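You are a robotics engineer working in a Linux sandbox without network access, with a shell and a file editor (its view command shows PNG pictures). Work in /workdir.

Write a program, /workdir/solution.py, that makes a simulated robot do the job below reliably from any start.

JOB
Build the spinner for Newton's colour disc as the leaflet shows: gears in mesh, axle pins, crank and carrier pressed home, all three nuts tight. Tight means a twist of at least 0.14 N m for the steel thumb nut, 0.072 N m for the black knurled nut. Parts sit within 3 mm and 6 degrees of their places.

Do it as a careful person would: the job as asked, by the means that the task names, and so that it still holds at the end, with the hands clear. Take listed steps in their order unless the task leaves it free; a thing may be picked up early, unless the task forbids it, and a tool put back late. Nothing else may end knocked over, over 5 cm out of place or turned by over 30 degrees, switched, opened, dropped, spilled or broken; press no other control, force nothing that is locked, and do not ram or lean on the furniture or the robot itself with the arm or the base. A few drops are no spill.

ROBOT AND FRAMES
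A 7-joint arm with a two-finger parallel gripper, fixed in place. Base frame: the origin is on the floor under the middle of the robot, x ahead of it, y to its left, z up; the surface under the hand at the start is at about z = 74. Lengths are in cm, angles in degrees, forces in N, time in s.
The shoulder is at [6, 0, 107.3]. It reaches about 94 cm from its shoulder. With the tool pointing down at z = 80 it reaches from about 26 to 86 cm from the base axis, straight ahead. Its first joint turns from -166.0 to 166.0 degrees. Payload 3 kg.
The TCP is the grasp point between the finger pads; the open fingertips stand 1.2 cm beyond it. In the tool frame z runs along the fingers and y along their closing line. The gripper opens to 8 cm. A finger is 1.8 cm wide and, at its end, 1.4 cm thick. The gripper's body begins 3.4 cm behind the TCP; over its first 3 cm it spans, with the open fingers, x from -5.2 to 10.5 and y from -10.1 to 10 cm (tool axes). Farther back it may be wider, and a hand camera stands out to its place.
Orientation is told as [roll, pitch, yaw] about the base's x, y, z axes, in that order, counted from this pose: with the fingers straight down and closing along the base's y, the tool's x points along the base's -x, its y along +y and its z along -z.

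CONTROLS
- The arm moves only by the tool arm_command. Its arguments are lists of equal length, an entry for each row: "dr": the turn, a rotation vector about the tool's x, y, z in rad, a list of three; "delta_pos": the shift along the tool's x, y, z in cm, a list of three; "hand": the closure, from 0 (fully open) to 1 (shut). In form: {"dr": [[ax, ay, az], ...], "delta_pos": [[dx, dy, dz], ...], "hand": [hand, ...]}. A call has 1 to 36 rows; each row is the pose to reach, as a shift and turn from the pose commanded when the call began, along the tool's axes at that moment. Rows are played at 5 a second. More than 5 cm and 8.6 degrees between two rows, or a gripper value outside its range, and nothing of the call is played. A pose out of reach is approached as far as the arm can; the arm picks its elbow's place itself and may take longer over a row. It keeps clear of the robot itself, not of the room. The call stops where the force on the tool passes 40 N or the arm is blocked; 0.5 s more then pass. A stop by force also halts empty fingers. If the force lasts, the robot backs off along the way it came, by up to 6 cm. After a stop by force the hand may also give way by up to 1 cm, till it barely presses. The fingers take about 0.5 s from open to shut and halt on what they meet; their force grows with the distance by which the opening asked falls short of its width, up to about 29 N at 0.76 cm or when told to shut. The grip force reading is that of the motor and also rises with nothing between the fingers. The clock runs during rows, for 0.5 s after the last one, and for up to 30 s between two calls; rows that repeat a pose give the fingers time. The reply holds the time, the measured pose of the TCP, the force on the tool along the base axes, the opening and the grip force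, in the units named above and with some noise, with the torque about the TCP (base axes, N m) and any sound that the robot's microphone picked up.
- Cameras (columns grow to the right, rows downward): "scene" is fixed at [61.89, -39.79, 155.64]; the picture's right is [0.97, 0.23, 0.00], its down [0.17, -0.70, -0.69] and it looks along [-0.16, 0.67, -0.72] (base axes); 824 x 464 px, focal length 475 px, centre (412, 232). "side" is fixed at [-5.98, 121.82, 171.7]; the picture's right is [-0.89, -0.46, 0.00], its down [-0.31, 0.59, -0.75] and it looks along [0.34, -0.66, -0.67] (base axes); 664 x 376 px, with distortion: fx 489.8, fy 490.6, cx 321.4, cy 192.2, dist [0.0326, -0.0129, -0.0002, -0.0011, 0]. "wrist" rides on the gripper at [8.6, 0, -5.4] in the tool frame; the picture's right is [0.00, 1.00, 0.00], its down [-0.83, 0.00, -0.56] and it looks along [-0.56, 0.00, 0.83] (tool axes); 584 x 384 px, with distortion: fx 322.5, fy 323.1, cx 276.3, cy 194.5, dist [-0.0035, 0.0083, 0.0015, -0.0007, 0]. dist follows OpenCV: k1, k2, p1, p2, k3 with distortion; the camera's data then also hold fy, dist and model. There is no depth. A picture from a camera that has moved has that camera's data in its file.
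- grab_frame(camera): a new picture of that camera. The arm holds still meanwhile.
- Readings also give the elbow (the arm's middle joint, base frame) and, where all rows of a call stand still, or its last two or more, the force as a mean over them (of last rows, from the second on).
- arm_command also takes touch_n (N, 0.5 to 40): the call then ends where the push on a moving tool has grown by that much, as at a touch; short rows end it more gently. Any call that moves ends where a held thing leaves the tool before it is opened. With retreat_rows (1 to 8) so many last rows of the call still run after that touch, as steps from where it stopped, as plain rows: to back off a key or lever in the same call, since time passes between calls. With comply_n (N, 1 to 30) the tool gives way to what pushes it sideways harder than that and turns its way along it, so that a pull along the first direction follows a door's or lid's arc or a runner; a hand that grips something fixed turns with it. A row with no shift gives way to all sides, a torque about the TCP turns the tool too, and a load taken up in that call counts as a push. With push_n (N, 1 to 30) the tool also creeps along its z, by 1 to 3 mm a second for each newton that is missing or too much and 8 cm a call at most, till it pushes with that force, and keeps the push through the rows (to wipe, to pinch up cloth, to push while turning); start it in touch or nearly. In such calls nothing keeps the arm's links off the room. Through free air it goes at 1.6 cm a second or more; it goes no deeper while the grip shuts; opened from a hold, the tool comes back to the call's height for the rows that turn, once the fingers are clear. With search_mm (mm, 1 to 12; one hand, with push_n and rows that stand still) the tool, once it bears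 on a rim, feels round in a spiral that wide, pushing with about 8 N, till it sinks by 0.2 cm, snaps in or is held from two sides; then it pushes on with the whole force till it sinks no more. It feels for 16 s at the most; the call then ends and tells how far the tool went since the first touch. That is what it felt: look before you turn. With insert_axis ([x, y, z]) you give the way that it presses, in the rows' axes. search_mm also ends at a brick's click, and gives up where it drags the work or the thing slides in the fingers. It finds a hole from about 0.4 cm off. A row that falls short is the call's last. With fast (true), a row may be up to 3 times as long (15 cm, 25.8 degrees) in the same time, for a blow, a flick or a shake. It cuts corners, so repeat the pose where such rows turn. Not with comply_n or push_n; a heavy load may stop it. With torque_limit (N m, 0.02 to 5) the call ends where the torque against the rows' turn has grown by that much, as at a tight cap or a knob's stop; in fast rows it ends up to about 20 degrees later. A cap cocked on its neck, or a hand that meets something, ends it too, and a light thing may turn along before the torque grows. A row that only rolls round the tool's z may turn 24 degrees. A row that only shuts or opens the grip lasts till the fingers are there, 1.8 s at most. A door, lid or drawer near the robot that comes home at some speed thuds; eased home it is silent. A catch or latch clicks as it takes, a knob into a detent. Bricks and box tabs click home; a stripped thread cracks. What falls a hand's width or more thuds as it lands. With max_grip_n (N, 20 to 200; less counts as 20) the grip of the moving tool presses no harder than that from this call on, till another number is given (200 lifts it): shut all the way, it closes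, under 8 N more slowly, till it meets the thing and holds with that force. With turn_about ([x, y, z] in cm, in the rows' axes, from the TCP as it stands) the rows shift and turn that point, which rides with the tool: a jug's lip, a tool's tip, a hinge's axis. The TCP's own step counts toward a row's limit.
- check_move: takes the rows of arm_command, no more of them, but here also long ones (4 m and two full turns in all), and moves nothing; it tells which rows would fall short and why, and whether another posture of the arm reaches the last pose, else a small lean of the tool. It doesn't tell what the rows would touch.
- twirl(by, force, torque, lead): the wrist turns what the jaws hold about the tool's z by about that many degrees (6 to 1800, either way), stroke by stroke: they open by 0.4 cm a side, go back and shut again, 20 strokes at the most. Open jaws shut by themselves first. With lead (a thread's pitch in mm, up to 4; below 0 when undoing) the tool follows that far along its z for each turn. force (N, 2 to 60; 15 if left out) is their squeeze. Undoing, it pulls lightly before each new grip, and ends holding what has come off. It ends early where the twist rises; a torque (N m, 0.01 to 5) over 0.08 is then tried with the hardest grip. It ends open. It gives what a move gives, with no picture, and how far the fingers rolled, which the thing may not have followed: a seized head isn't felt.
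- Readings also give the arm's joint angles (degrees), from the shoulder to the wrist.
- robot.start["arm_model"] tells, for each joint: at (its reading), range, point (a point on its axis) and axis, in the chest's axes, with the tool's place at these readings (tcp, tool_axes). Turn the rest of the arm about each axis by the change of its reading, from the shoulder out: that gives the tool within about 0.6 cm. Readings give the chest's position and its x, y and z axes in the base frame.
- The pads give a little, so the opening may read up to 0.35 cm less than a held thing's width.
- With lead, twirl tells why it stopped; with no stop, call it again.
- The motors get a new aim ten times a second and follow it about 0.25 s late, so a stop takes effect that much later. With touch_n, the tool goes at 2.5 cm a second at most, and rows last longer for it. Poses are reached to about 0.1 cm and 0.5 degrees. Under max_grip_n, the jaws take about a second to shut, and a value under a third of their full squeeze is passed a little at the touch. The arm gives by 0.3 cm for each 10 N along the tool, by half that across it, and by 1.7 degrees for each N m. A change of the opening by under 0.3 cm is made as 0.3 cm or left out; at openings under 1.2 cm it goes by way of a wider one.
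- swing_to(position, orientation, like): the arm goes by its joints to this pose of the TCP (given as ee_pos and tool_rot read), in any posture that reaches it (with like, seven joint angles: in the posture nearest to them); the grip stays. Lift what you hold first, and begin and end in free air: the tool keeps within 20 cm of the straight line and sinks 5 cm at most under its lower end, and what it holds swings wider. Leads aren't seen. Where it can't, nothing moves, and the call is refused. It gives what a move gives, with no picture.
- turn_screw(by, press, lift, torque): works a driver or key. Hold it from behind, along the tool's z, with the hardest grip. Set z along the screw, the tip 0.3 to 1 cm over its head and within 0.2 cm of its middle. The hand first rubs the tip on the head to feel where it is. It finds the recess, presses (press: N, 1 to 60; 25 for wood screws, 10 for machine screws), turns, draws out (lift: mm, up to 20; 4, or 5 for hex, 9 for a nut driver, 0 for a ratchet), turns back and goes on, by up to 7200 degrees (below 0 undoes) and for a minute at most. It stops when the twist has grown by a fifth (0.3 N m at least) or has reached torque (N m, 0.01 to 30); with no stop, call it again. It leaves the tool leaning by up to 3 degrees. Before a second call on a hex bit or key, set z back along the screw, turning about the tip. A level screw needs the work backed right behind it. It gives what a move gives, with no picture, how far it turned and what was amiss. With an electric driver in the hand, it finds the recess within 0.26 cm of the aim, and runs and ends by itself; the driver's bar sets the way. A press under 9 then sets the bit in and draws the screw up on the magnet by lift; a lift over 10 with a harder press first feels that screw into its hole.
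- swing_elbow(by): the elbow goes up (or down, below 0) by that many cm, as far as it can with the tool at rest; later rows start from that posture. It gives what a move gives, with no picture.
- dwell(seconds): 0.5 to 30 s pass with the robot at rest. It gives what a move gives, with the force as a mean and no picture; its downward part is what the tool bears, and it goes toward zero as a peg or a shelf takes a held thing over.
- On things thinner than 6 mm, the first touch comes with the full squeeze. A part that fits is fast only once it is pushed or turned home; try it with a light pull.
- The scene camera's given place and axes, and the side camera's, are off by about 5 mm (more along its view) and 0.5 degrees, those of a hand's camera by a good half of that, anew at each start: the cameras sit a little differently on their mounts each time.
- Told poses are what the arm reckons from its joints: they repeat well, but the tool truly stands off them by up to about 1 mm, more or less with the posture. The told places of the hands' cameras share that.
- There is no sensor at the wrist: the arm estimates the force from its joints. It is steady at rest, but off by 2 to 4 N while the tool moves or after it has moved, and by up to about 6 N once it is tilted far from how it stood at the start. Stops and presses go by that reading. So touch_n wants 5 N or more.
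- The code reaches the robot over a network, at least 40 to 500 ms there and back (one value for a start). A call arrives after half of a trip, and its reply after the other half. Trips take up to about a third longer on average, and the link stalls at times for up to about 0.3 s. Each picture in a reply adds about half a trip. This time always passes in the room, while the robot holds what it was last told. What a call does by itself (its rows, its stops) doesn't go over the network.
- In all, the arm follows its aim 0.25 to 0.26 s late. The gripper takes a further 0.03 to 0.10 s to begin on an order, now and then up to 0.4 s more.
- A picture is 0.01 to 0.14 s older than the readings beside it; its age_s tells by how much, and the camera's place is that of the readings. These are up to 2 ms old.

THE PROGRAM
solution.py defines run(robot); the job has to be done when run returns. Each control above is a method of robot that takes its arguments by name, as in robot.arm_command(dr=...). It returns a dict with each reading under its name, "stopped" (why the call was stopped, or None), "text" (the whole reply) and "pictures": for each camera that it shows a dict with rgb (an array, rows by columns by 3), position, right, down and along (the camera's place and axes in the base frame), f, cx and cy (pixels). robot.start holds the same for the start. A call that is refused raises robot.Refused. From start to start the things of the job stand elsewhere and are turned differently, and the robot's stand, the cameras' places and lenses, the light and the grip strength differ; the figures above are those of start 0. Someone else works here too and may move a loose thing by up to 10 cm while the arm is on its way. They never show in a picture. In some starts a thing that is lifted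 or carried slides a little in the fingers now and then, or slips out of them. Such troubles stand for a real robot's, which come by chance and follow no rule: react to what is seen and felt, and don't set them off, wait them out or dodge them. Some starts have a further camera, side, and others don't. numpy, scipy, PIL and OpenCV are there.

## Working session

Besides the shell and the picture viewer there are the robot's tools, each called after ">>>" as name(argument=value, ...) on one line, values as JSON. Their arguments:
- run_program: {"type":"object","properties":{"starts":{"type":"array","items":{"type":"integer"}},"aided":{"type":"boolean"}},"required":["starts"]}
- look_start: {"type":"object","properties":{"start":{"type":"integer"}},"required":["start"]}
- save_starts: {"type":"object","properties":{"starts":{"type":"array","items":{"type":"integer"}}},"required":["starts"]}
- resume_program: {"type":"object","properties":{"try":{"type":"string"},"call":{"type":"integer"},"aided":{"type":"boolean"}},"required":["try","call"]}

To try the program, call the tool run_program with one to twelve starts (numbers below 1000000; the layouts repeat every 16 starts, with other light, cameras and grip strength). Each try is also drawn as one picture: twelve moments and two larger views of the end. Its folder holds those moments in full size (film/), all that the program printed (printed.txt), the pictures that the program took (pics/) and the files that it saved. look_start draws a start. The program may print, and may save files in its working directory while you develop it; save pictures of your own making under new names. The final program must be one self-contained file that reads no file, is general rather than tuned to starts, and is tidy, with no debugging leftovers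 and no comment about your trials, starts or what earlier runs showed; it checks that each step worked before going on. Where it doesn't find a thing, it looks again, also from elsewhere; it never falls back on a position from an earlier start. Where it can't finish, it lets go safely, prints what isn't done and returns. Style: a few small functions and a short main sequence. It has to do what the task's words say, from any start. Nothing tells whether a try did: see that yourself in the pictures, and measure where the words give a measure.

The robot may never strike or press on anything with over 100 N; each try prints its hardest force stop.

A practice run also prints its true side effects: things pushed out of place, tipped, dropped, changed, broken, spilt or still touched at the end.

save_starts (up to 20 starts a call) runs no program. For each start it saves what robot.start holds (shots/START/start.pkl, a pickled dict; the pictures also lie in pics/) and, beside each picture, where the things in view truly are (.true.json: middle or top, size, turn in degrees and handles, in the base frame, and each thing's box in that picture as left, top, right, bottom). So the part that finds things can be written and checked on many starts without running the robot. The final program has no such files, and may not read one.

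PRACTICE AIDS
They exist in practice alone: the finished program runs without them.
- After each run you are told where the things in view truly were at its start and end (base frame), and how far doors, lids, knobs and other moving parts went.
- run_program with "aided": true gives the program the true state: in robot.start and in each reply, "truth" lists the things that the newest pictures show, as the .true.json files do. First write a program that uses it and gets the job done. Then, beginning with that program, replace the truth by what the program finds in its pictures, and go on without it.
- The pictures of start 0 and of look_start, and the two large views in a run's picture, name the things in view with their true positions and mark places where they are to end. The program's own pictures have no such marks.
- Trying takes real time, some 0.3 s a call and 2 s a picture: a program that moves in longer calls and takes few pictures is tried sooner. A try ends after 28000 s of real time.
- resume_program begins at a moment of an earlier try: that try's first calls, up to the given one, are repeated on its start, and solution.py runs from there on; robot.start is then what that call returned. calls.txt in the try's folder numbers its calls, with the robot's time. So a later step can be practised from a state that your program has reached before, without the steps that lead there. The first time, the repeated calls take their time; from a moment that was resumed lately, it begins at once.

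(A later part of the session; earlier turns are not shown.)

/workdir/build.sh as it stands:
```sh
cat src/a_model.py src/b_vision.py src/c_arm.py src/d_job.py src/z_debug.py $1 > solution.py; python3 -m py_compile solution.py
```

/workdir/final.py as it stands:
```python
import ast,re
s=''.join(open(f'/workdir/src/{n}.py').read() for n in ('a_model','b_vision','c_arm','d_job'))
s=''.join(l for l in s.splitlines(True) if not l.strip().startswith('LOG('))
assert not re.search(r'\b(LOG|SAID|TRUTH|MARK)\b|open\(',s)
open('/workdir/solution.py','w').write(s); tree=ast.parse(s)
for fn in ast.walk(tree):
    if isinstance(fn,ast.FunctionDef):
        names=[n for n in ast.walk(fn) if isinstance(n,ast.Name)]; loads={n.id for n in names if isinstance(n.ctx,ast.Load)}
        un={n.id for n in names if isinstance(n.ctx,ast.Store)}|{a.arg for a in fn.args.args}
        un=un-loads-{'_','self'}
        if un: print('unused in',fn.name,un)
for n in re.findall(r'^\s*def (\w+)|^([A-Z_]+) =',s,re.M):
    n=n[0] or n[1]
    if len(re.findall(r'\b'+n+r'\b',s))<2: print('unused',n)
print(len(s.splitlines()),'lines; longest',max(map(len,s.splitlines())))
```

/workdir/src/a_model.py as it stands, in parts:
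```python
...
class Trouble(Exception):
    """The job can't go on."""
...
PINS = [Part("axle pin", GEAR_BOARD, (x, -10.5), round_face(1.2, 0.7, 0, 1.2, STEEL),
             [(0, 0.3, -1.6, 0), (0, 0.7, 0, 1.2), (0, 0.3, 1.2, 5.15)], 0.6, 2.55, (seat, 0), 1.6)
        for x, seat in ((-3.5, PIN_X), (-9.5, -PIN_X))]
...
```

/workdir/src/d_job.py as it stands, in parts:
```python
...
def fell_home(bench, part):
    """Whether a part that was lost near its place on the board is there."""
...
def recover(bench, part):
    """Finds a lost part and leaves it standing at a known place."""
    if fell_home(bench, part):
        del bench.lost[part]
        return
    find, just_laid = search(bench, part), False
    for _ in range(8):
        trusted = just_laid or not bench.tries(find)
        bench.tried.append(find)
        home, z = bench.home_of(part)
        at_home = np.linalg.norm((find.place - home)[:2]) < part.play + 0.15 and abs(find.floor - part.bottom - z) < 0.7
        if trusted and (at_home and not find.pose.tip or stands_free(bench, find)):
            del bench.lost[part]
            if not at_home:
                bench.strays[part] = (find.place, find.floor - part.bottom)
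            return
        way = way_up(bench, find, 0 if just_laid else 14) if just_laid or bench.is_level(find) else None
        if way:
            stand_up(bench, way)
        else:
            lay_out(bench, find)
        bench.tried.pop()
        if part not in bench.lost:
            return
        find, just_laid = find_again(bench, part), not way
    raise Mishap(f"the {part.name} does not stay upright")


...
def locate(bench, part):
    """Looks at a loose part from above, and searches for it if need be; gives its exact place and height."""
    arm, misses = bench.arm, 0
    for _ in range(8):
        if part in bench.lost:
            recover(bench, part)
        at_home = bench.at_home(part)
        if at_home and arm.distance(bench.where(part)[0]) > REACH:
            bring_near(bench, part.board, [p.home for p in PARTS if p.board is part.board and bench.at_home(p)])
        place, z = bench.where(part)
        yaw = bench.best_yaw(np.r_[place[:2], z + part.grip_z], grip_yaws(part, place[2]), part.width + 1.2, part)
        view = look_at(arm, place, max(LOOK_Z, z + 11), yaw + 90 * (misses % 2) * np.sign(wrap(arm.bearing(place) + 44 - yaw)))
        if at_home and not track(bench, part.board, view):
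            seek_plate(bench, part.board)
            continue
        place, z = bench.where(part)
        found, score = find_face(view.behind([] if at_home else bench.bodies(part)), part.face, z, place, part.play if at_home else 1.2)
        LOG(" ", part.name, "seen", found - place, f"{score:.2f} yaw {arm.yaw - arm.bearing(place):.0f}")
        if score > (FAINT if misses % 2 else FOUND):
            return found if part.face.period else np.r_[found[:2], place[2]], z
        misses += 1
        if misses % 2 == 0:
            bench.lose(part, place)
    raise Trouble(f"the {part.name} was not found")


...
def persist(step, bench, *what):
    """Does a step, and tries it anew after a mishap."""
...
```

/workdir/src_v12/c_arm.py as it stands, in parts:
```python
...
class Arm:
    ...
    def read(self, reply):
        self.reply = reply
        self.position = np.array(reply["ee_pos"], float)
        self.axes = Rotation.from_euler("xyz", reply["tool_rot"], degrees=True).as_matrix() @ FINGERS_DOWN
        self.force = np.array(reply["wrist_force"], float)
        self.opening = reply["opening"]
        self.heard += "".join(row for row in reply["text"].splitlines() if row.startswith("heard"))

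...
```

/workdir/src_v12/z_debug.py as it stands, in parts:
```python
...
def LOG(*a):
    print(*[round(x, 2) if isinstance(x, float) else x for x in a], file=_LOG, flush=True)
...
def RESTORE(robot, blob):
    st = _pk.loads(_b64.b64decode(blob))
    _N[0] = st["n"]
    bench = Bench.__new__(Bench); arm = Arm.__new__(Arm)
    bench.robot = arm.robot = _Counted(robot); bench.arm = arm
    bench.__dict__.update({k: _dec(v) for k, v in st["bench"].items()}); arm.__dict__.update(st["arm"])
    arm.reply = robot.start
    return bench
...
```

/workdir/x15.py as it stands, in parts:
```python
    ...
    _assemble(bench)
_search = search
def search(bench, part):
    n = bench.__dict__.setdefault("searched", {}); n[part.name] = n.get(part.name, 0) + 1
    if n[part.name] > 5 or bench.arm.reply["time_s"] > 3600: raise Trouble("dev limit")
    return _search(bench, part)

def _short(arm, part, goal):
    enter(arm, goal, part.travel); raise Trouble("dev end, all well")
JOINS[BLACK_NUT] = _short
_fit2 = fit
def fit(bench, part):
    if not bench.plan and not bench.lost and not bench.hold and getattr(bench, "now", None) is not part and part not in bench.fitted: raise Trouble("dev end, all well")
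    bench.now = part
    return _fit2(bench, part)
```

```bash
cd /workdir; F='^    base\|^    gear board\|^    nut board'; echo ==190; grep -v "$F" runs/053_start190/log.txt | tail -22 | cut -c1-170; echo ==183; grep -v "$F" runs/053_start183/log.txt | awk '/^== bush/{p=1} p' | grep -E "^==|seated|DROPPED|MISHAP|press|lower|search|lift|scoop" | cut -c1-130 | head -70
```

```text
==190
  seated rise 0.00 score 0.67
== axle pin #51 t=89.3
  axle pin seen [-0.01  0.03  0.01] 0.48 yaw 78
  grip 0.59 [ 1.  -0.1 -0.1] hold([-0.02  0.  ],2.63,-210.0) 24.1 [ 0.    0.   -0.02]
  carry 20 [84 87 87 87 85 85 85 85 85 85 84 83 83 83 83 83 85 88 91 94]
  DROPPED at [14.6  59.53 86.58] 2 of 22 #63 t=106.3 
  MISHAP the arm was stopped on its way: dropped on purpose [19.18 57.93 86.64] 0.0 #64 t=107.6 
== axle pin #67 t=111.2
  at home? 0.38
  axle pin seen [ 0.25 -0.25  0.  ] 0.19 yaw 78
  axle pin seen [ 0.31 -0.18  0.01] 0.18 yaw -12
  at home? 0.42
  axle pin seen [ 0.24 -0.27  0.  ] 0.23 yaw 78
  axle pin seen [ 0.3  -0.24 -0.  ] 0.18 yaw -12
  at home? 0.41
  axle pin seen [-0.23 -0.17 -0.  ] 0.20 yaw 78
  axle pin seen [ 0.37 -0.04 -0.02] 0.11 yaw -12
  at home? 0.42
  axle pin seen [ 0.24 -0.26  0.  ] 0.23 yaw 78
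  axle pin seen [ 0.31 -0.23  0.01] 0.17 yaw -12
NOT DONE the axle pin was not found
END [] #93 t=151.1 
==183
== bush #345 t=712.0
  lower [0.05 0.05 0.35] [ 1.5 -0.5  0.2] #365 t=749.7 stop 15: touch
  search [ 0.6  0.2 -0.7] #366 t=761.2 went: [-0.16, 0.0, -0.35] | stop 4: it sank and bears again, or is held from two sides [mea
  lower [-0.05  0.09 -0.06] [ 0.1  0.5 -0.3] #367 t=762.8 stop 2: touch
  bush press [ 0.01  0.1  -0.11] [-5.1 -5.1 24. ] #369 t=767.4 
  seated rise -0.06 score 0.57
== bush #374 t=773.2
  DROPPED at [68.46 13.9  82.  ] 3 of 21 #384 t=793.0 
  MISHAP the arm was stopped on its way: dropped on purpose [64.5  16.78 82.03] 0.0 #385 t=794.6 
== bush #388 t=799.4
  scoop [ 0.01  0.01 -0.09] 1.79 of 2.0 yaw 160 lean 45 #404 t=847.9 
  lower [-0.03  0.02 -0.03] [1.1 0.8 0.8] #412 t=871.0 stop 11: touch
  lift merit 22 cost 0 turn 0
  scoop [ 0.   -0.05  0.45] 1.79 of 2.0 yaw 119 lean 0 #433 t=928.7 
  lower [0.03 0.06 1.43] [ 0.8 -0.4  0.3] #437 t=942.5 stop 16: touch
  scoop [-0.02 -0.01 -0.03] 1.77 of 2.0 yaw 101 lean 45 #452 t=985.1 
  lower [-0.02  0.06 -0.01] [-0.3  0.1 -0.7] #457 t=1000.5 stop 11: touch
  lower [-0.03 -0.01  2.76] [ 1.  -0.2  0.2] #481 t=1061.0 stop 4: touch
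  search [ 0.5 -1.3  1.8] #482 t=1076.0 went: [0.2, 0.18, -0.5] | stop 4: it sank and bears again, or is held from two sides [meas
  lower [ 0.18  0.16 -0.13] [ 0.5 -1.8  1.3] #483 t=1077.5 stop 2: touch
  bush press [ 0.26  0.16 -0.24] [-2.5 -5.8 23.2] #485 t=1082.1 
  seated rise 0.32 score 0.70
  MISHAP the bush is not home [ 36.11  36.83 104.04] 8.0 #492 t=1092.7 
== bush #495 t=1097.7
  lower [-0.01  0.04  0.37] [ 0.3 -0.2  1.4] #503 t=1110.8 stop 3: touch
  search [-0.3  0.2  1. ] #504 t=1119.5 went: [0.06, -0.24, -0.18] | stop 4: it sank and bears again, or is held from two sides [m
  lower [ 0.14 -0.11  0.23] [0.2 0.2 0.1] #505 t=1120.9 stop 2: touch
  bush press [ 0.15 -0.07  0.08] [-3.8 -4.5 25.9] #507 t=1125.6 
  seated rise -0.17 score 0.54
== thumb nut #512 t=1131.3
  lower [-0.03 -0.09  0.58] [-0.3  0.   0. ] #531 t=1164.1 stop 7: touch
  seated rise -0.13 score 0.56
== thumb nut #542 t=1335.0
  lower [-0.   -0.04  1.36] [ 0.6  0.  -0.9] #560 t=1368.1 stop 5: touch
  search [-0.2 -0.1  0.3] #561 t=1370.8 went: [-0.03, -0.02, -0.76] | stop 4: it sank and bears again, or is held from two sides [
  lower [ 0.03 -0.01  0.49] [-0.1 -0.1  0.6] #562 t=1372.2 stop 3: touch
  seated rise -0.21 score 0.62
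== crank #573 t=1543.7
  lower [-0.02  0.04  0.16] [0.1 0.  1. ] #593 t=1580.6 stop 9: touch
  press 15 [0.07 0.04 0.16] [-1.6 -0.2 14.7] #594 t=1582.9 
  press 25 [0.08 0.06 0.03] [-2.5 -2.  25.7] #595 t=1585.2 heard: snap
  seated rise 0.11 score 0.80
== carrier #600 t=1591.0
  lower [ 0.02 -0.    0.14] [0.3 0.2 1.4] #621 t=1629.2 stop 11: touch
  press 15 [0.13 0.13 0.13] [-0.4 -0.9 14.3] #622 t=1631.5 
  press 25 [0.16 0.16 0.02] [-1.9 -2.1 23.8] #623 t=1633.8 heard: snap
  seated rise 0.00 score 0.76
== colour disc #628 t=1639.8
  DROPPED at [51.5  37.74 91.48] 13 of 17 #640 t=1663.2 
  MISHAP the arm was stopped on its way: dropped on purpose [47.53 40.31 93.98] 0.0 #641 t=1664.8 
== colour disc #644 t=1669.3
  lift merit 25 cost 0 turn -75
  scoop [-0.02 -0.01  0.62] 2.28 of 2.3 yaw 70 lean 0 #662 t=1713.0 
  lower [-0.02  0.02  1.21] [ 1.2 -0.2  0.8] #664 t=1725.3 stop 17: touch
  lower [ 0.04 -0.02 -0.  ] [ 1.2 -0.4  0.8] #694 t=1784.5 stop 14: touch
  seated rise 0.01 score 0.82
== black nut #698 t=1789.3
  DROPPED at [48.84 38.29 91.41] 16 of 19 #706 t=1809.4 
  MISHAP the arm was stopped on its way: dropped on purpose [47.5  40.24 94.12] 0.0 #707 t=1811.0 
== black nut #710 t=1815.5
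  seated rise -0.29 score 0.07
  lift merit 21 cost 5 turn -30
  scoop [-0.    0.03 -0.03] 2.39 of 2.6 yaw 109 lean -20 #813 t=2179.5 
  lower [-0.06  0.04  1.49] [ 0.2 -0.6  1. ] #817 t=2193.0 stop 15: touch
  lower [0.03 0.03 0.55] [ 0.2 -0.5  0.9] #848 t=2256.9 stop 8: touch
  lower [ 0.09 -0.03 -0.02] [-0.3 -1.2 -0.1] #853 t=2270.3 stop 11: touch
```

```bash
cd /workdir; F='^    base\|^    gear board\|^    nut board'; echo ==186; grep -v "$F" runs/053_start186/log.txt | awk '/^== bush/{p=1} /^== thumb/{p=0} /^== crank #/{p=1} /^== carrier/{p=0} p' | cut -c1-190 | tail -60; echo ==184;  grep -v "$F" runs/053_start184/log.txt | grep -E "DROPPED|MISHAP|lift|scoop|lay |set down|PLAN" | cut -c1-150 | head -24
```

```text
==186
  grip 1.9 [-0.3 -1.5  0.9] hold([ 0.04 -0.06],1.93,-90.0) 33.8 [ 0.   -0.01  0.  ]
  carry 21 [82 82 82 82 81 81 82 85 85 85 85 84 87 87 88 88 88 87 88 91 94]
  DROPPED at [56.16 43.19 88.43] 16 of 22 #585 t=1216.6 
  MISHAP the arm was stopped on its way: dropped on purpose [53.76 47.48 88.23] 0.0 #586 t=1217.5 
== bush #589 t=1221.0
  SEARCH bush [53.76 47.48] 54 76.45 [49.26 47.48 22.5 ] 0.45
    examine [ 48.8   46.62 220.5 ] | 0: +2.70 0.19 | 90: +2.70 0.29 | 54: +2.70 0.15 | 180: +2.70 0.18  TRUE [58.5, 42.0, 82.0] tilt 1 [37.2, 41.9, 74.7] tilt 180
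  SEARCH bush [53.76 47.48] 54 76.45 [53.01 42.08 37.5 ] 0.4
    examine [ 52.67  41.24 216.  ] | 0: +1.35 0.37 | 90: +2.70 0.28 | 54: +1.35 0.31 | 180: +2.70 0.17  TRUE [58.5, 42.0, 82.0] tilt 1 [37.2, 41.9, 74.7] tilt 180
    examine [50.9  44.99 34.5 ] | 0: +2.70 0.20 | 90: +2.70 0.36 | 54: +2.70 0.16 | 180: +2.70 0.20  TRUE [58.5, 42.0, 82.0] tilt 1 [37.2, 41.9, 74.7] tilt 180
  SEARCH bush [41.7 35.5] 90 74.0 [ 36.9  41.5 195. ] 0.64
    examine [37.29 41.99  0.  ] | 0: +0.00 0.60 | 90: +0.00 0.32 | 54: +0.00 0.39 | 180: +0.00 0.63  TRUE [58.5, 42.0, 82.0] tilt 1 [37.2, 41.9, 74.7] tilt 180
  way up 22.72 100.0 True
  scoop [ 0.01 -0.08 -0.05] 1.79 of 2.0 yaw 100 lean 45 #630 t=1356.5 
  carry 25 [80 80 80 80 83 86 84 81 81 81 81 81 81 81 82 82 82 82 82 82 82 81 81 81 82]
  set down False [15.16 65.97 77.8 ] yaw -30 lean -45 1.79 [-6.93]
  lower [ 0.03  0.02 -0.06] [-1.6 -2.3  1.6] #638 t=1374.4 stop 11: touch
    examine [ 15.8   66.86 231.  ] | 0: +2.20 0.43 | 90: +2.20 0.50 | 54: +2.20 0.39 | 180: +2.20 0.35  TRUE [58.5, 42.0, 82.0] tilt 1 [15.6, 66.7, 77.1] tilt 90
  way up 22.62 149.35 True
  scoop [ 0.05 -0.02 -0.03] 1.79 of 2.0 yaw 149 lean 45 #659 t=1424.2 
  carry 26 [80 81 81 81 81 81 81 81 81 81 81 81 81 81 81 80 80 80 80 80 80 80 80 80 80 82]
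  set down False [13.87 67.49 77.8 ] yaw -15 lean -35 1.79 [24.5]
  lower [-0.02 -0.03 -0.03] [-2.5 -1.9  2.2] #663 t=1438.7 stop 11: touch
    examine [14.13 67.95  0.  ] | 0: +2.20 0.64 | 90: +2.20 0.33 | 54: +2.20 0.39 | 180: +2.20 0.60  TRUE [58.5, 42.0, 82.0] tilt 1 [14.1, 67.9, 76.9] tilt 180
  bush seen [ 0.25 -0.18 12.55] 0.68 yaw 52
  grip 1.75 [-1.7  1.1  0.2] hold([-0.03 -0.06],1.91,-120.0) 33.9 [ 0.01 -0.01  0.  ]
  carry 18 [81 81 82 82 82 82 82 82 82 81 81 81 81 84 87 88 91 94]
  in hand [-0.   -0.07] rise -0.26 turn 0.00 score 0.34 open 1.75
  lower [0.09 0.11 2.67] [-0.8  1.1  2.4] #687 t=1494.0 stop 7: touch
  search [-3.5 -0.5 10.6] #688 t=1511.2 went: [0.2, 0.2, 0.02]
  lower [ 0.03 -0.    2.64] [ 0.4 -1.9  2.4] #694 t=1517.5 stop 4: touch
  search [-0.5 -1.2  1.9] #695 t=1531.2 went: [-0.35, -0.26, -2.41] | stop 4: it sank and bears again, or is held from two sides [meas]
  lower [-0.22 -0.17  0.25] [-1.5 -0.3  1.1] #696 t=1532.6 stop 4: touch
  bush press [-0.17 -0.06 -0.15] [-6.3 -6.9 24.7] #698 t=1536.8 
  seated rise 0.02 score 0.49
== crank #764 t=1926.9
  crank seen [ 0.01  0.06 -0.99] 0.85 yaw 119
  grip 1.71 [-1.8 -2.   0.9] hold([ 0.01 -0.06],2.03,-180.0) 33.8 [-0.01 -0.02 -0.02]
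  carry 14 [82 82 85 88 88 88 89 89 89 89 89 89 91 94]
  in hand [ 0.   -0.05] rise -0.08 turn -0.00 score 0.68 open 1.71
  lower [-0.02  0.07  0.29] [-1.1 -0.5  0.9] #786 t=1959.1 stop 10: touch
  press 15 [0.03 0.11 0.29] [-3.5 -2.6 14.5] #787 t=1961.2 
  press 25 [0.05 0.12 0.31] [-4.4 -5.7 25.1] #788 t=1963.2 
  press 30 [0.05 0.13 0.31] [-2.9 -4.6 29.6] #789 t=1965.3 
  press 30 [0.05 0.14 0.31] [-2.4 -3.2 30.8] #790 t=1967.4 
  press 30 [0.05 0.13 0.31] [-0.5  0.2 28.3] #791 t=1969.5 
  press 30 [0.05 0.13 0.31] [-1.1 -0.4 30.2] #792 t=1971.7 
  seated rise -0.09 score 0.78
  MISHAP the crank is not home [51.29 51.58 94.27] 8.02 #798 t=1978.1 
== crank #801 t=1984.0
  crank [  0.05   0.   -12.  ] 0.78
  grip 1.79 [ 0.1  0.2 -0.7] hold([-0.02 -0.05],1.94,-180.0) 34.0 [ 0.   -0.02  0.01]
  lower [ 0.    0.03 -0.08] [ 0.2  0.9 -0.4] #811 t=1999.9 stop 2: touch
  press 15 [ 0.07  0.13 -0.09] [-1.2  0.2 13.4] #812 t=2001.9 
  press 25 [ 0.12  0.18 -0.11] [-3.8 -1.8 25.4] #813 t=2004.0 
  press 30 [ 0.15  0.22 -0.13] [-2.3 -1.2 29.9] #814 t=2006.1 
  press 30 [ 0.16  0.24 -0.13] [-1.9 -0.7 29.6] #815 t=2008.2 
  press 30 [ 0.15  0.26 -0.14] [-0.8 -1.1 29.5] #816 t=2010.3 
  press 30 [ 0.14  0.26 -0.15] [ 0.1  0.9 29. ] #817 t=2012.4 
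  seated rise 0.29 score 0.79
==184
PLAN {2: 0.31, 0: 0.24, 1: 0.07, 8: 0.98}
  DROPPED at [29.87 65.   83.65] 3 of 17 #70 t=169.5 
  MISHAP the arm was stopped on its way: dropped on purpose [33.45 61.78 86.84] 0.0 #71 t=170.9 
  lift merit 24 cost 10 turn 0
  scoop [0.06 0.04 0.52] 0.46 of 0.6 yaw -61 lean 0 #95 t=258.2 
  lay [57.51 51.01 78.07] 160.65 0.46 merit 57 margin 3.8
  scoop [ 0.   -0.02 -0.  ] 0.49 of 0.6 yaw 155 lean 45 #117 t=337.9 
  set down True [25.59 67.23 79.78] yaw -15 lean -51 0.49 [16.82]
  lift merit -18 cost 2 turn 0
  scoop [0.04 0.07 2.37] 2.57 of 0.6 yaw 107 lean 0 #286 t=1228.4 stop 18: touch
  MISHAP the fingers missed their hold [26.58 67.85 81.42] 2.57 #286 t=1228.4 stop 18: touch
  lift merit -24 cost 0 turn 0
  scoop [0.01 0.01 0.93] 0.0 of 0.6 yaw -0 lean 0 #446 t=2119.1 
  MISHAP the fingers missed their hold [47.75 61.1  77.57] 0.0 #446 t=2119.1 
  lift merit 25 cost 0 turn 0
  scoop [-0.01 -0.06  0.01] 0.0 of 0.6 yaw 61 lean 0 #618 t=3168.0 
  MISHAP the fingers missed their hold [25.34 43.71 78.91] 0.0 #618 t=3168.0 
  lift merit 25 cost 0 turn -45
  scoop [-0.06  0.01  0.07] 0.0 of 0.6 yaw 41 lean 0 #837 t=4313.9 
  MISHAP the fingers missed their hold [ 2.82 43.87 81.37] 0.0 #837 t=4313.9 
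```

```bash
cd /workdir; F='^    base\|^    gear board\|^    nut board'; grep -v "$F" runs/053_start184/log.txt | awk '/#117 t=337/{p=1} p' | head -22 | cut -c1-215; echo; python3 - <<'E'
import glob,re,collections
d=collections.defaultdict(list)
for f in glob.glob('/workdir/runs/0[2-5]*/log.txt'):
    name=None; stray=False
    for l in open(f):
        m=re.match(r'== (.*) #',l)
        if m: name=m.group(1); stray=False; seen=False
        if 'examine' in l: stray=True; t=l
        if ' seen ' in l: seen=True
        m=re.match(r'  grip ([\d.]+)',l)
        if m and name in('bush','thumb nut','black nut') and seen: d[name,stray].append((float(m.group(1)),'180' in ''.join(re.findall(r'tilt \d+',t))) if stray else float(m.group(1)))
for k,v in d.items(): print(k, sorted(v) if k[1] else sorted(collections.Counter(v).items()))
E
```

```text
  scoop [ 0.   -0.02 -0.  ] 0.49 of 0.6 yaw 155 lean 45 #117 t=337.9 
  carry 24 [81 81 82 82 81 82 82 82 83 83 83 83 84 85 88 91 91 88 85 85 85 85 84 84]
  set down True [25.59 67.23 79.78] yaw -15 lean -51 0.49 [16.82]
  lower [-0.04  0.08  1.6 ] [ 0.8 -0.1 -0.8] #125 t=351.3 stop 5: touch
  search [0.1 0.8 0.2] #126 t=369.0 went: [0.18, -0.31, -0.75] | stop 4: it sank and bears again, or is held from two sides [meas]
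  lower [ 0.19 -0.33 -0.57] [ 0.5  0.1 -1.1] #127 t=370.1 
  axle pin seen [0.02 0.39 0.01] 0.10 yaw 52
  axle pin seen [0.19 0.4  0.01] 0.15 yaw 112
  at home? 0.12
  SEARCH axle pin [26.53 67.9 ] 96 74.0 [ 16.63  60.7  120.  ] 0.32
  SEARCH axle pin [26.53 67.9 ] 53 74.0 [ 14.23  61.3  240.  ] 0.46
    examine [11.95 64.27  0.  ] | 0: +1.35 0.21 | 96: +0.00 0.15  TRUE [21.1, 71.1, 78.0] tilt 0 [26.2, 68.4, 78.0] tilt 1
  SEARCH axle pin [26.53 67.9 ] 115 74.0 [ 17.08  60.1  112.5 ] 0.36
    examine [26.19 67.78  0.  ] | 0: +0.90 0.37 | 96: +2.20 0.11 | 53: +0.00 0.06 | 64: +2.70 0.06 | 76: +2.20 0.09 | 115: +0.90 0.09 | 133: +0.00 0.09  TRUE [20.6, 69.9, 78.0] tilt 0 [26.1, 67.8, 78.0] tilt 0
  SEARCH axle pin [21.61 51.63] 96 74.0 [ 18.31  42.48 135.  ] 0.42
    examine [ 22.45  40.55 133.5 ] | 0: +2.70 0.22 | 96: +0.00 0.22  TRUE [19.7, 67.3, 78.0] tilt 1 [26.2, 66.5, 78.0] tilt 1
  SEARCH axle pin [21.61 51.63] 96 74.0 [22.21 48.93 45.  ] 0.41
    examine [ 24.19  52.75 333.  ] | 0: +0.00 0.13 | 96: +0.00 0.21  TRUE [19.3, 65.4, 78.0] tilt 0 [26.1, 65.2, 78.0] tilt 0
  SEARCH axle pin [ 9.98 64.02] 96 74.0 [  6.08  56.67 225.  ] 0.38
  SEARCH axle pin [38.16 55.5 ] 96 74.0 [39.06 52.95 67.5 ] 0.35
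  SEARCH axle pin [14.9 80.3] 96 76.45 [ 18.8   93.65 277.5 ] 0.39
  SEARCH axle pin [43.08 71.77] 96 74.0 [43.23 58.12 67.5 ] 0.38

('bush', False) [(1.78, 2), (1.79, 1), (1.8, 3), (1.85, 1), (1.86, 1), (1.87, 12), (1.88, 10), (1.89, 17), (1.9, 13), (1.91, 14), (1.92, 9), (1.94, 2)]
('thumb nut', False) [(1.98, 1), (2.02, 1), (2.03, 1), (2.08, 1), (2.09, 15), (2.1, 16), (2.11, 31), (2.12, 7), (2.13, 5)]
('thumb nut', True) [(1.98, False), (1.98, False), (1.98, False), (1.98, False), (2.05, False), (2.05, False), (2.05, False), (2.05, False), (2.09, False), (2.09, False), (2.09, False), (2.1, False), (2.1, False), (2.11, False), (2.11, False), (2.11, False), (2.11, False), (2.11, False), (2.11, False)]
('black nut', False) [(2.42, 1), (2.48, 1), (2.49, 1), (2.5, 8), (2.51, 6), (2.52, 6), (2.53, 1), (2.54, 1), (2.55, 1)]
('bush', True) [(1.75, True), (1.76, False), (1.77, False), (1.77, False), (1.77, False), (1.78, False), (1.79, False), (1.8, False), (1.8, False), (1.8, False), (1.8, False), (1.8, False), (1.85, False), (1.87, False), (1.87, False), (1.88, False), (1.88, False), (1.9, False), (1.91, False), (1.91, False)]
('black nut', True) [(2.35, False), (2.46, False), (2.5, False), (2.51, False), (2.51, False)]
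```

```bash
cd /workdir; python3 - <<'E'
p='src/d_job.py'; s=open(p).read()
s=s.replace('''    if fell_home(bench, part):
        del bench.lost[part]
        return
    find, just_laid''','''    find, just_laid''')
s=s.replace('''        if part in bench.lost:
            recover(bench, part)
''','''        if part in bench.lost and not misses and fell_home(bench, part):
            del bench.lost[part]
        if part in bench.lost:
            recover(bench, part)
''')
open(p,'w').write(s)
import base64
blob=base64.b64encode(open('runs/053_start190/state_0067.pkl','rb').read()).decode()
open('x16.py','w').write(f'''
_search = search
def search(bench, part):
    if bench.arm.reply["time_s"] > 700: raise Trouble("dev limit")
    return _search(bench, part)
_examine = examine
def examine(bench, *a):
    if bench.arm.reply["time_s"] > 1100: raise Trouble("dev limit")
    return _examine(bench, *a)
def run(robot):
    bench = RESTORE(robot, "{blob}"); bench.tried = []
    try:
        persist(fit, bench, PINS[1])
    except Exception:
        import traceback; LOG(traceback.format_exc()[-600:]); print("CRASH")
''')
E
sh build.sh x16.py
```

```text
(no output)
```

>>> resume_program(try="053_start190", call=67, aided=true)

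```text
start 190: the program ran to its end; ended at 1173 s after 188 calls; force stops 0; side effects: none; picture: runs/054_start190/film.png
truly, at the start (base frame, cm): spinner base middle [56.5, 43.3, 78.6], turned -77.0 degrees; pillar middle [70.0, 22.1, 78.5], turned -129.0 degrees; flanged bush middle [79.3, 14.4, 76.9], turned -129.0 degrees; pillar middle [74.6, 18.2, 78.5], turned -129.0 degrees; flanged bush middle [83.9, 10.6, 76.9], turned -129.0 degrees; orange spacer middle [20.4, 51.4, 76.7], turned -138.0 degrees; crank spindle middle [18.6, 64.6, 79.1], turned -48.0 degrees; disc spindle middle [24.7, 46.6, 79.1], turned -48.0 degrees; blue double gear middle [29.9, 52.0, 77.9], turned -48.0 degrees; yellow double gear middle [25.0, 59.0, 77.9], turned -48.0 degrees; bridge bar middle [32.8, 66.0, 77.5], turned -48.0 degrees; colour disc middle [88.2, 21.4, 77.8], turned -129.0 degrees; axle pin middle [12.3, 60.4, 78.0], turned -138.0 degrees; steel thumb nut middle [65.9, 17.0, 76.9], turned -129.0 degrees; axle pin middle [16.3, 55.9, 78.0], turned -138.0 degrees; steel thumb nut middle [70.5, 13.2, 76.9], turned -129.0 degrees
truly, at the end (base frame, cm): spinner base middle [56.5, 43.3, 78.6], turned -77.0 degrees; pillar middle [70.0, 22.1, 78.5], turned -129.0 degrees; flanged bush middle [79.3, 14.4, 76.9], turned -129.0 degrees; pillar middle [74.6, 18.2, 78.5], turned -129.0 degrees; flanged bush middle [83.9, 10.6, 76.9], turned -129.0 degrees; orange spacer middle [20.3, 51.4, 76.7], turned -138.0 degrees; crank spindle middle [18.5, 64.6, 79.1], turned -48.0 degrees; disc spindle middle [24.7, 46.6, 79.1], turned -48.0 degrees; blue double gear middle [29.9, 52.0, 77.9], turned -48.0 degrees; yellow double gear middle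 [25.0, 58.9, 77.9], turned -48.0 degrees; bridge bar middle [32.8, 66.0, 77.5], turned -48.0 degrees; colour disc middle [88.2, 21.4, 77.8], turned -129.0 degrees; axle pin middle [13.0, 59.8, 78.9], turned -122.0 degrees; steel thumb nut middle [65.9, 17.0, 76.9], turned -129.0 degrees; axle pin middle [57.0, 41.3, 78.5], turned 174.0 degrees; steel thumb nut middle [70.5, 13.2, 76.9], turned -129.0 degrees
CRASH
```

```bash
cd /workdir; F='^    base\|^    gear board\|^    nut board'; grep -v "$F" runs/054_start190/log.txt | sed 's/TRUE.*\[13.0/TRUE [13.0/' | grep -E "examine \[ ?1[0-5]\.|seen|home" | cut -c1-200 | head; sed -n 1,12p runs/054_start190/log.txt | cut -c1-200 | tail -5
```

```text
  at home? 0.39
  axle pin seen [-0.24 -0.17 -0.01] 0.20 yaw 78
  axle pin seen [ 0.38 -0.04  0.01] 0.12 yaw -12
    examine [ 14.54  48.03 333.  ] | 0: +4.05 0.14 | 96: +0.00 0.20 | 53: +0.45 0.24 | 64: +1.35 0.23 | 76: +0.90 0.22 | 115: +0.45 0.19 | 133: +2.20 0.23  TRUE [13.0, 59.8, 78.9] tilt 17 [57.0, 41.3,
    examine [ 14.88  48.13 330.  ] | 0: +0.00 0.14 | 96: +0.00 0.16 | 53: +2.70 0.19 | 64: +0.45 0.19 | 76: +0.90 0.20 | 115: +0.45 0.15 | 133: +0.00 0.18  TRUE [13.0, 59.8, 78.9] tilt 17 [57.0, 41.3,
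    examine [ 14.96  35.84 214.5 ] | 0: +2.70 0.17 | 96: +1.35 0.21  TRUE [13.0, 59.8, 78.9] tilt 17 [57.0, 41.3, 78.5] tilt 0
    examine [15.86 39.9  27.  ] | 0: +0.00 0.13 | 96: +0.00 0.17 | 53: +0.00 0.25 | 64: +0.45 0.23 | 76: +1.80 0.22 | 115: +1.35 0.21 | 133: +0.00 0.20  TRUE [13.0, 59.8, 78.9] tilt 17 [57.0, 41.3, 78
  SEARCH axle pin [12.04 60.09] 96 74.0 [ 4.24 53.79 45.  ] 0.4
    examine [ 4.   51.62 48.  ] | 0: +3.15 0.16 | 96: +0.00 0.18 | 53: +0.00 0.21 | 64: +0.90 0.22 | 76: +1.80 0.26 | 115: +1.35 0.24 | 133: +0.00 0.23  TRUE [13.0, 59.8, 78.9] tilt 17 [57.0, 41.3, 78
  SEARCH axle pin [12.04 60.09] 96 74.0 [  5.74  50.64 225.  ] 0.4
    examine [  3.83  51.32 225.  ] | 0: +4.05 0.24 | 96: +0.00 0.20 | 53: +0.00 0.22 | 64: +2.70 0.20 | 76: +2.70 0.26 | 115: +2.20 0.25 | 133: +3.15 0.24  TRUE [13.0, 59.8, 78.9] tilt 17 [57.0, 41.3,
  SEARCH axle pin [12.04 60.09] 133 74.0 [  4.69  51.24 195.  ] 0.43
```

```bash
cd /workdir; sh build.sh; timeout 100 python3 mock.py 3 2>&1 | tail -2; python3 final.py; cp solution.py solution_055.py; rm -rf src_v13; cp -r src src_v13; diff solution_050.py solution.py
```

```text
All parts are fitted and the three nuts are tight.
robot s 977 pics 88 cpu 26
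1824 lines; longest 149
258c258
< LEANS = {"axle pin": [55, 75, 115, 133], "disc spindle": [62, 80, 120], "crank spindle": [42, 85, 105], "pillar": [45, 67]}
---
> LEANS = {"axle pin": [53, 64, 76, 115, 133], "disc spindle": [62, 80, 120], "crank spindle": [42, 85, 105], "pillar": [45, 67]}
1219c1219
<     """Places round the one where a part was last had at which something looks like it, but for those seen already."""
---
>     """The place where a part was last had, and those round it at which something looks like it, but for those seen already."""
1224,1229c1224,1233
<         for _ in range(2):
<             lead = best_find(bench, [view.behind(seen)], part.poses, (TABLE_Z, BOARD_Z + 0.25), spot, 14)
<             if lead.score < least or arm.distance(lead.place) > REACH + 7:
<                 break
<             seen.append(lead.point(part.body))
<             yield lead.place
---
>         level, leaning = (part.poses, (TABLE_Z, BOARD_Z + 0.25)), (part.leaning, [TABLE_Z])
>         for poses, floors in [level, leaning] if part.leaning and spot is last else [level]:
>             for _ in range(2):
>                 lead = best_find(bench, [view.behind(seen)], poses, floors, spot, 14)
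>                 if lead.score < least or arm.distance(lead.place) > REACH + 7:
>                     break
>                 seen.append(lead.point(part.body))
>                 yield lead.place
>         if spot is last and not turn:
>             yield last
1401,1403d1404
<     if fell_home(bench, part):
<         del bench.lost[part]
<         return
1491a1493,1494
>         if part in bench.lost and not misses and fell_home(bench, part):
>             del bench.lost[part]
```

>>> run_program(starts=[203,204,205,199], aided=false)

```text
start 203: the program ran to its end; ended at 1797 s after 771 calls; force stops 0; side effects: none; picture: runs/055_start203/film.png
truly, at the start (base frame, cm): spinner base middle [62.2, 37.1, 78.6], turned -148.0 degrees; pillar middle [61.3, 12.4, 78.5], turned -132.0 degrees; flanged bush middle [70.2, 4.3, 76.9], turned -132.0 degrees; pillar middle [65.8, 8.3, 78.5], turned -132.0 degrees; flanged bush middle [74.7, 0.3, 76.9], turned -132.0 degrees; orange spacer middle [19.6, 50.9, 76.7], turned -127.0 degrees; crank spindle middle [15.3, 63.5, 79.1], turned -37.0 degrees; disc spindle middle [44.6, 51.8, 75.2], turned -168.0 degrees; blue double gear middle [28.9, 53.3, 77.9], turned -37.0 degrees; yellow double gear middle [22.7, 59.2, 77.9], turned -37.0 degrees; bridge bar middle [29.0, 67.6, 77.5], turned -37.0 degrees; colour disc middle [79.5, 10.8, 77.8], turned -132.0 degrees; axle pin middle [10.0, 58.1, 78.0], turned -127.0 degrees; steel thumb nut middle [57.0, 7.5, 76.9], turned -132.0 degrees; axle pin middle [14.8, 54.5, 78.0], turned -127.0 degrees; steel thumb nut middle [61.4, 3.5, 76.9], turned -132.0 degrees
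truly, at the end (base frame, cm): spinner base middle [62.0, 37.1, 78.6], turned -148.0 degrees; pillar middle [52.7, 31.3, 79.0], turned -102.0 degrees; flanged bush middle [56.9, 34.0, 82.1], turned -148.0 degrees; pillar middle [71.4, 42.9, 79.0], turned -133.0 degrees; flanged bush middle [67.2, 40.4, 82.1], turned -145.0 degrees; orange spacer middle [63.7, 38.2, 78.4], turned -170.0 degrees; crank spindle middle [67.2, 40.3, 79.7], turned -109.0 degrees; disc spindle middle [56.9, 33.9, 79.7], turned -33.0 degrees; blue double gear middle [60.3, 36.0, 78.9], turned -96.0 degrees; yellow double gear middle [63.7, 38.2, 79.9], turned -128.0 degrees; bridge bar middle [62.1, 37.1, 81.6], turned -148.0 degrees; colour disc middle [57.0, 34.0, 85.7], turned 166.0 degrees; axle pin middle [63.7, 38.2, 78.5], turned -166.0 degrees; steel thumb nut middle [52.7, 31.3, 82.6], turned -165.0 degrees; axle pin middle [60.3, 36.0, 78.5], turned 178.0 degrees; steel thumb nut middle [71.3, 43.0, 82.6], turned -162.0 degrees
At 917 s: the bush is not home.
All parts are fitted and the three nuts are tight.

start 204: the program ran to its end; ended at 1865 s after 827 calls; force stops 0; side effects: none; picture: runs/055_start204/film.png
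truly, at the start (base frame, cm): spinner base middle [58.9, 47.7, 78.6], turned 76.0 degrees; pillar middle [69.7, 26.8, 78.5], turned -142.0 degrees; flanged bush middle [77.0, 17.3, 76.9], turned -142.0 degrees; pillar middle [73.4, 22.1, 78.5], turned -142.0 degrees; flanged bush middle [80.7, 12.5, 76.9], turned -142.0 degrees; orange spacer middle [27.7, 61.5, 76.7], turned -149.0 degrees; crank spindle middle [28.3, 74.8, 79.1], turned -59.0 degrees; disc spindle middle [10.2, 66.0, 75.2], turned -54.0 degrees; blue double gear middle [37.2, 60.3, 77.9], turned -59.0 degrees; yellow double gear middle [33.6, 68.1, 77.9], turned -59.0 degrees; bridge bar middle [42.6, 73.5, 77.5], turned -59.0 degrees; colour disc middle [87.3, 22.0, 77.8], turned -142.0 degrees; axle pin middle [21.4, 71.7, 78.0], turned -149.0 degrees; steel thumb nut middle [64.5, 22.8, 76.9], turned -142.0 degrees; axle pin middle [24.5, 66.6, 78.0], turned -149.0 degrees; steel thumb nut middle [68.2, 18.1, 76.9], turned -142.0 degrees
truly, at the end (base frame, cm): spinner base middle [57.2, 45.2, 78.6], turned 70.0 degrees; pillar middle [61.0, 55.6, 79.0], turned -123.0 degrees; pillar middle [53.6, 34.9, 79.0], turned -117.0 degrees; flanged bush middle [55.2, 39.6, 82.0], turned -90.0 degrees; crank spindle middle [55.2, 39.5, 79.6], turned 71.0 degrees; disc spindle middle [59.3, 51.0, 79.7], turned 156.0 degrees; blue double gear middle [58.0, 47.1, 78.9], turned -80.0 degrees; yellow double gear middle [56.5, 43.4, 79.9], turned -165.0 degrees; bridge bar middle [57.3, 45.3, 81.6], turned -110.0 degrees; colour disc middle [59.3, 51.0, 85.7], turned -88.0 degrees; axle pin middle [56.5, 43.4, 78.5], turned 156.0 degrees; axle pin middle [58.0, 47.1, 78.5], turned -173.0 degrees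; steel thumb nut middle [53.5, 34.9, 82.6], turned -127.0 degrees; red crank middle [54.6, 37.9, 85.2], turned 71.0 degrees; disc carrier middle [59.4, 51.0, 85.2], turned -89.0 degrees; black knurled nut middle [59.4, 51.0, 87.0], turned -84.0 degrees
All parts are fitted and the three nuts are tight.

start 205: the program ran to its end; ended at 2375 s after 1115 calls; force stops 0; side effects: none; picture: runs/055_start205/film.png
truly, at the start (base frame, cm): spinner base middle [69.1, 44.1, 78.6], turned -151.0 degrees; pillar middle [70.2, 21.9, 78.5], turned -134.0 degrees; flanged bush middle [78.8, 13.6, 76.9], turned -134.0 degrees; pillar middle [74.5, 17.7, 78.5], turned -134.0 degrees; flanged bush middle [83.2, 9.4, 76.9], turned -134.0 degrees; orange spacer middle [33.2, 57.6, 76.7], turned -138.0 degrees; crank spindle middle [31.5, 70.8, 79.1], turned -48.0 degrees; disc spindle middle [34.4, 49.6, 78.7], turned 167.0 degrees; blue double gear middle [42.8, 58.1, 77.9], turned -48.0 degrees; yellow double gear middle [37.9, 65.1, 77.9], turned -48.0 degrees; bridge bar middle [45.7, 72.1, 77.5], turned -48.0 degrees; colour disc middle [88.3, 19.8, 77.8], turned -134.0 degrees; axle pin middle [25.2, 66.6, 78.0], turned -138.0 degrees; steel thumb nut middle [65.7, 17.2, 76.9], turned -134.0 degrees; axle pin middle [29.2, 62.1, 78.0], turned -138.0 degrees; steel thumb nut middle [70.0, 13.1, 76.9], turned -134.0 degrees
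truly, at the end (base frame, cm): spinner base middle [60.4, 38.1, 78.6], turned -147.0 degrees; pillar middle [51.1, 32.2, 79.0], turned -127.0 degrees; flanged bush middle [55.4, 35.0, 82.1], turned -167.0 degrees; pillar middle [69.7, 44.1, 79.0], turned -155.0 degrees; flanged bush middle [65.5, 41.5, 82.0], turned -127.0 degrees; orange spacer middle [62.1, 39.3, 78.4], turned -162.0 degrees; crank spindle middle [65.5, 41.4, 79.7], turned -103.0 degrees; disc spindle middle [55.3, 34.9, 79.7], turned 25.0 degrees; blue double gear middle [58.7, 37.0, 78.9], turned -70.0 degrees; yellow double gear middle [62.0, 39.3, 79.9], turned -138.0 degrees; bridge bar middle [60.4, 38.2, 81.6], turned -148.0 degrees; colour disc middle [55.5, 35.0, 85.7], turned 93.0 degrees; axle pin middle [62.1, 39.3, 78.5], turned -162.0 degrees; steel thumb nut middle [51.1, 32.2, 82.6], turned -164.0 degrees; axle pin middle [58.7, 37.0, 78.5], turned 179.0 degrees; steel thumb nut middle [69.6, 44.1, 82.6], turned -162.0 degrees
At 273 s: the arm was stopped on its way: stopped in row 6: the held thing left the tool; the commanded pose is now the measured one.
At 678 s: the spacer does not stay upright.
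At 1237 s: the pillar is not home.
At 1480 s: the bush is not home.
All parts are fitted and the three nuts are tight.

start 199: the program ran to its end; ended at 1289 s after 664 calls; force stops 0; side effects: none; picture: runs/055_start199/film.png
truly, at the start (base frame, cm): spinner base middle [41.9, 38.6, 78.6], turned 18.0 degrees; pillar middle [59.0, 18.6, 78.5], turned -120.0 degrees; flanged bush middle [69.4, 12.7, 76.9], turned -120.0 degrees; pillar middle [64.2, 15.7, 78.5], turned -120.0 degrees; flanged bush middle [74.7, 9.7, 76.9], turned -120.0 degrees; orange spacer middle [14.5, 55.7, 76.7], turned -138.0 degrees; crank spindle middle [12.6, 68.9, 79.1], turned -48.0 degrees; disc spindle middle [18.9, 50.9, 79.1], turned -48.0 degrees; blue double gear middle [24.1, 56.3, 77.9], turned -48.0 degrees; yellow double gear middle [19.1, 63.2, 77.9], turned -48.0 degrees; bridge bar middle [26.9, 70.3, 77.5], turned -48.0 degrees; colour disc middle [77.1, 21.0, 77.8], turned -120.0 degrees; axle pin middle [6.4, 64.5, 78.0], turned -138.0 degrees; steel thumb nut middle [55.8, 13.0, 76.9], turned -120.0 degrees; axle pin middle [10.5, 60.1, 78.0], turned -138.0 degrees; steel thumb nut middle [61.0, 10.0, 76.9], turned -120.0 degrees
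truly, at the end (base frame, cm): spinner base middle [41.8, 38.5, 78.6], turned 18.0 degrees; pillar middle [52.3, 41.9, 79.0], turned -116.0 degrees; pillar middle [31.4, 35.2, 79.0], turned -147.0 degrees; flanged bush middle [36.1, 36.6, 82.0], turned -161.0 degrees; crank spindle middle [36.1, 36.7, 79.6], turned -138.0 degrees; disc spindle middle [47.7, 40.4, 79.7], turned -151.0 degrees; blue double gear middle [43.8, 39.2, 78.9], turned 62.0 degrees; yellow double gear middle [40.0, 37.9, 79.9], turned -164.0 degrees; bridge bar middle [41.8, 38.5, 81.6], turned -162.0 degrees; colour disc middle [47.7, 40.5, 85.7], turned -162.0 degrees; axle pin middle [39.9, 37.9, 78.5], turned 104.0 degrees; steel thumb nut middle [52.3, 41.9, 82.6], turned -178.0 degrees; axle pin middle [43.7, 39.2, 78.5], turned -180.0 degrees; steel thumb nut middle [31.4, 35.2, 82.6], turned -179.0 degrees; red crank middle [34.4, 36.2, 85.2], turned 17.0 degrees; disc carrier middle [47.7, 40.5, 85.2], turned -177.0 degrees
All parts are fitted and the three nuts are tight.
```

```bash
cd /workdir; ls -la solution.py solution_055.py; cmp solution.py solution_055.py && echo same; wc solution.py; ls | tail -50; uptime
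```

```text
-rw-r--r-- 1 agent agent 89664 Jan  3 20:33 solution.py
-rw-r--r-- 1 agent agent 89664 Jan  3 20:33 solution_055.py
same
 1824 11689 89664 solution.py
t24.py
t25.py
t26.py
t27.pkl
t27.py
t28.py
t29.py
t3.py
t30.py
t31.py
t32.py
t33.py
t34.py
t35.py
t36.py
t37.pkl
t37.py
t38.py
t4.py
t40.py
t41.py
t42.py
t43.py
t44.py
t5.py
t6.py
t7.py
t8.py
t9.py
v
vis.py
x1.py
x10.py
x11.py
x12.py
x13.py
x13_head.py
x14.py
x15.py
x16.py
x2.py
x3.py
x4.py
x5.py
x6.py
x7.py
x7_head.py
x7_plan.py
x8.py
x9.py
 21:43:56 up 13:51,  0 users,  load average: 0.02, 0.02, 0.06
```

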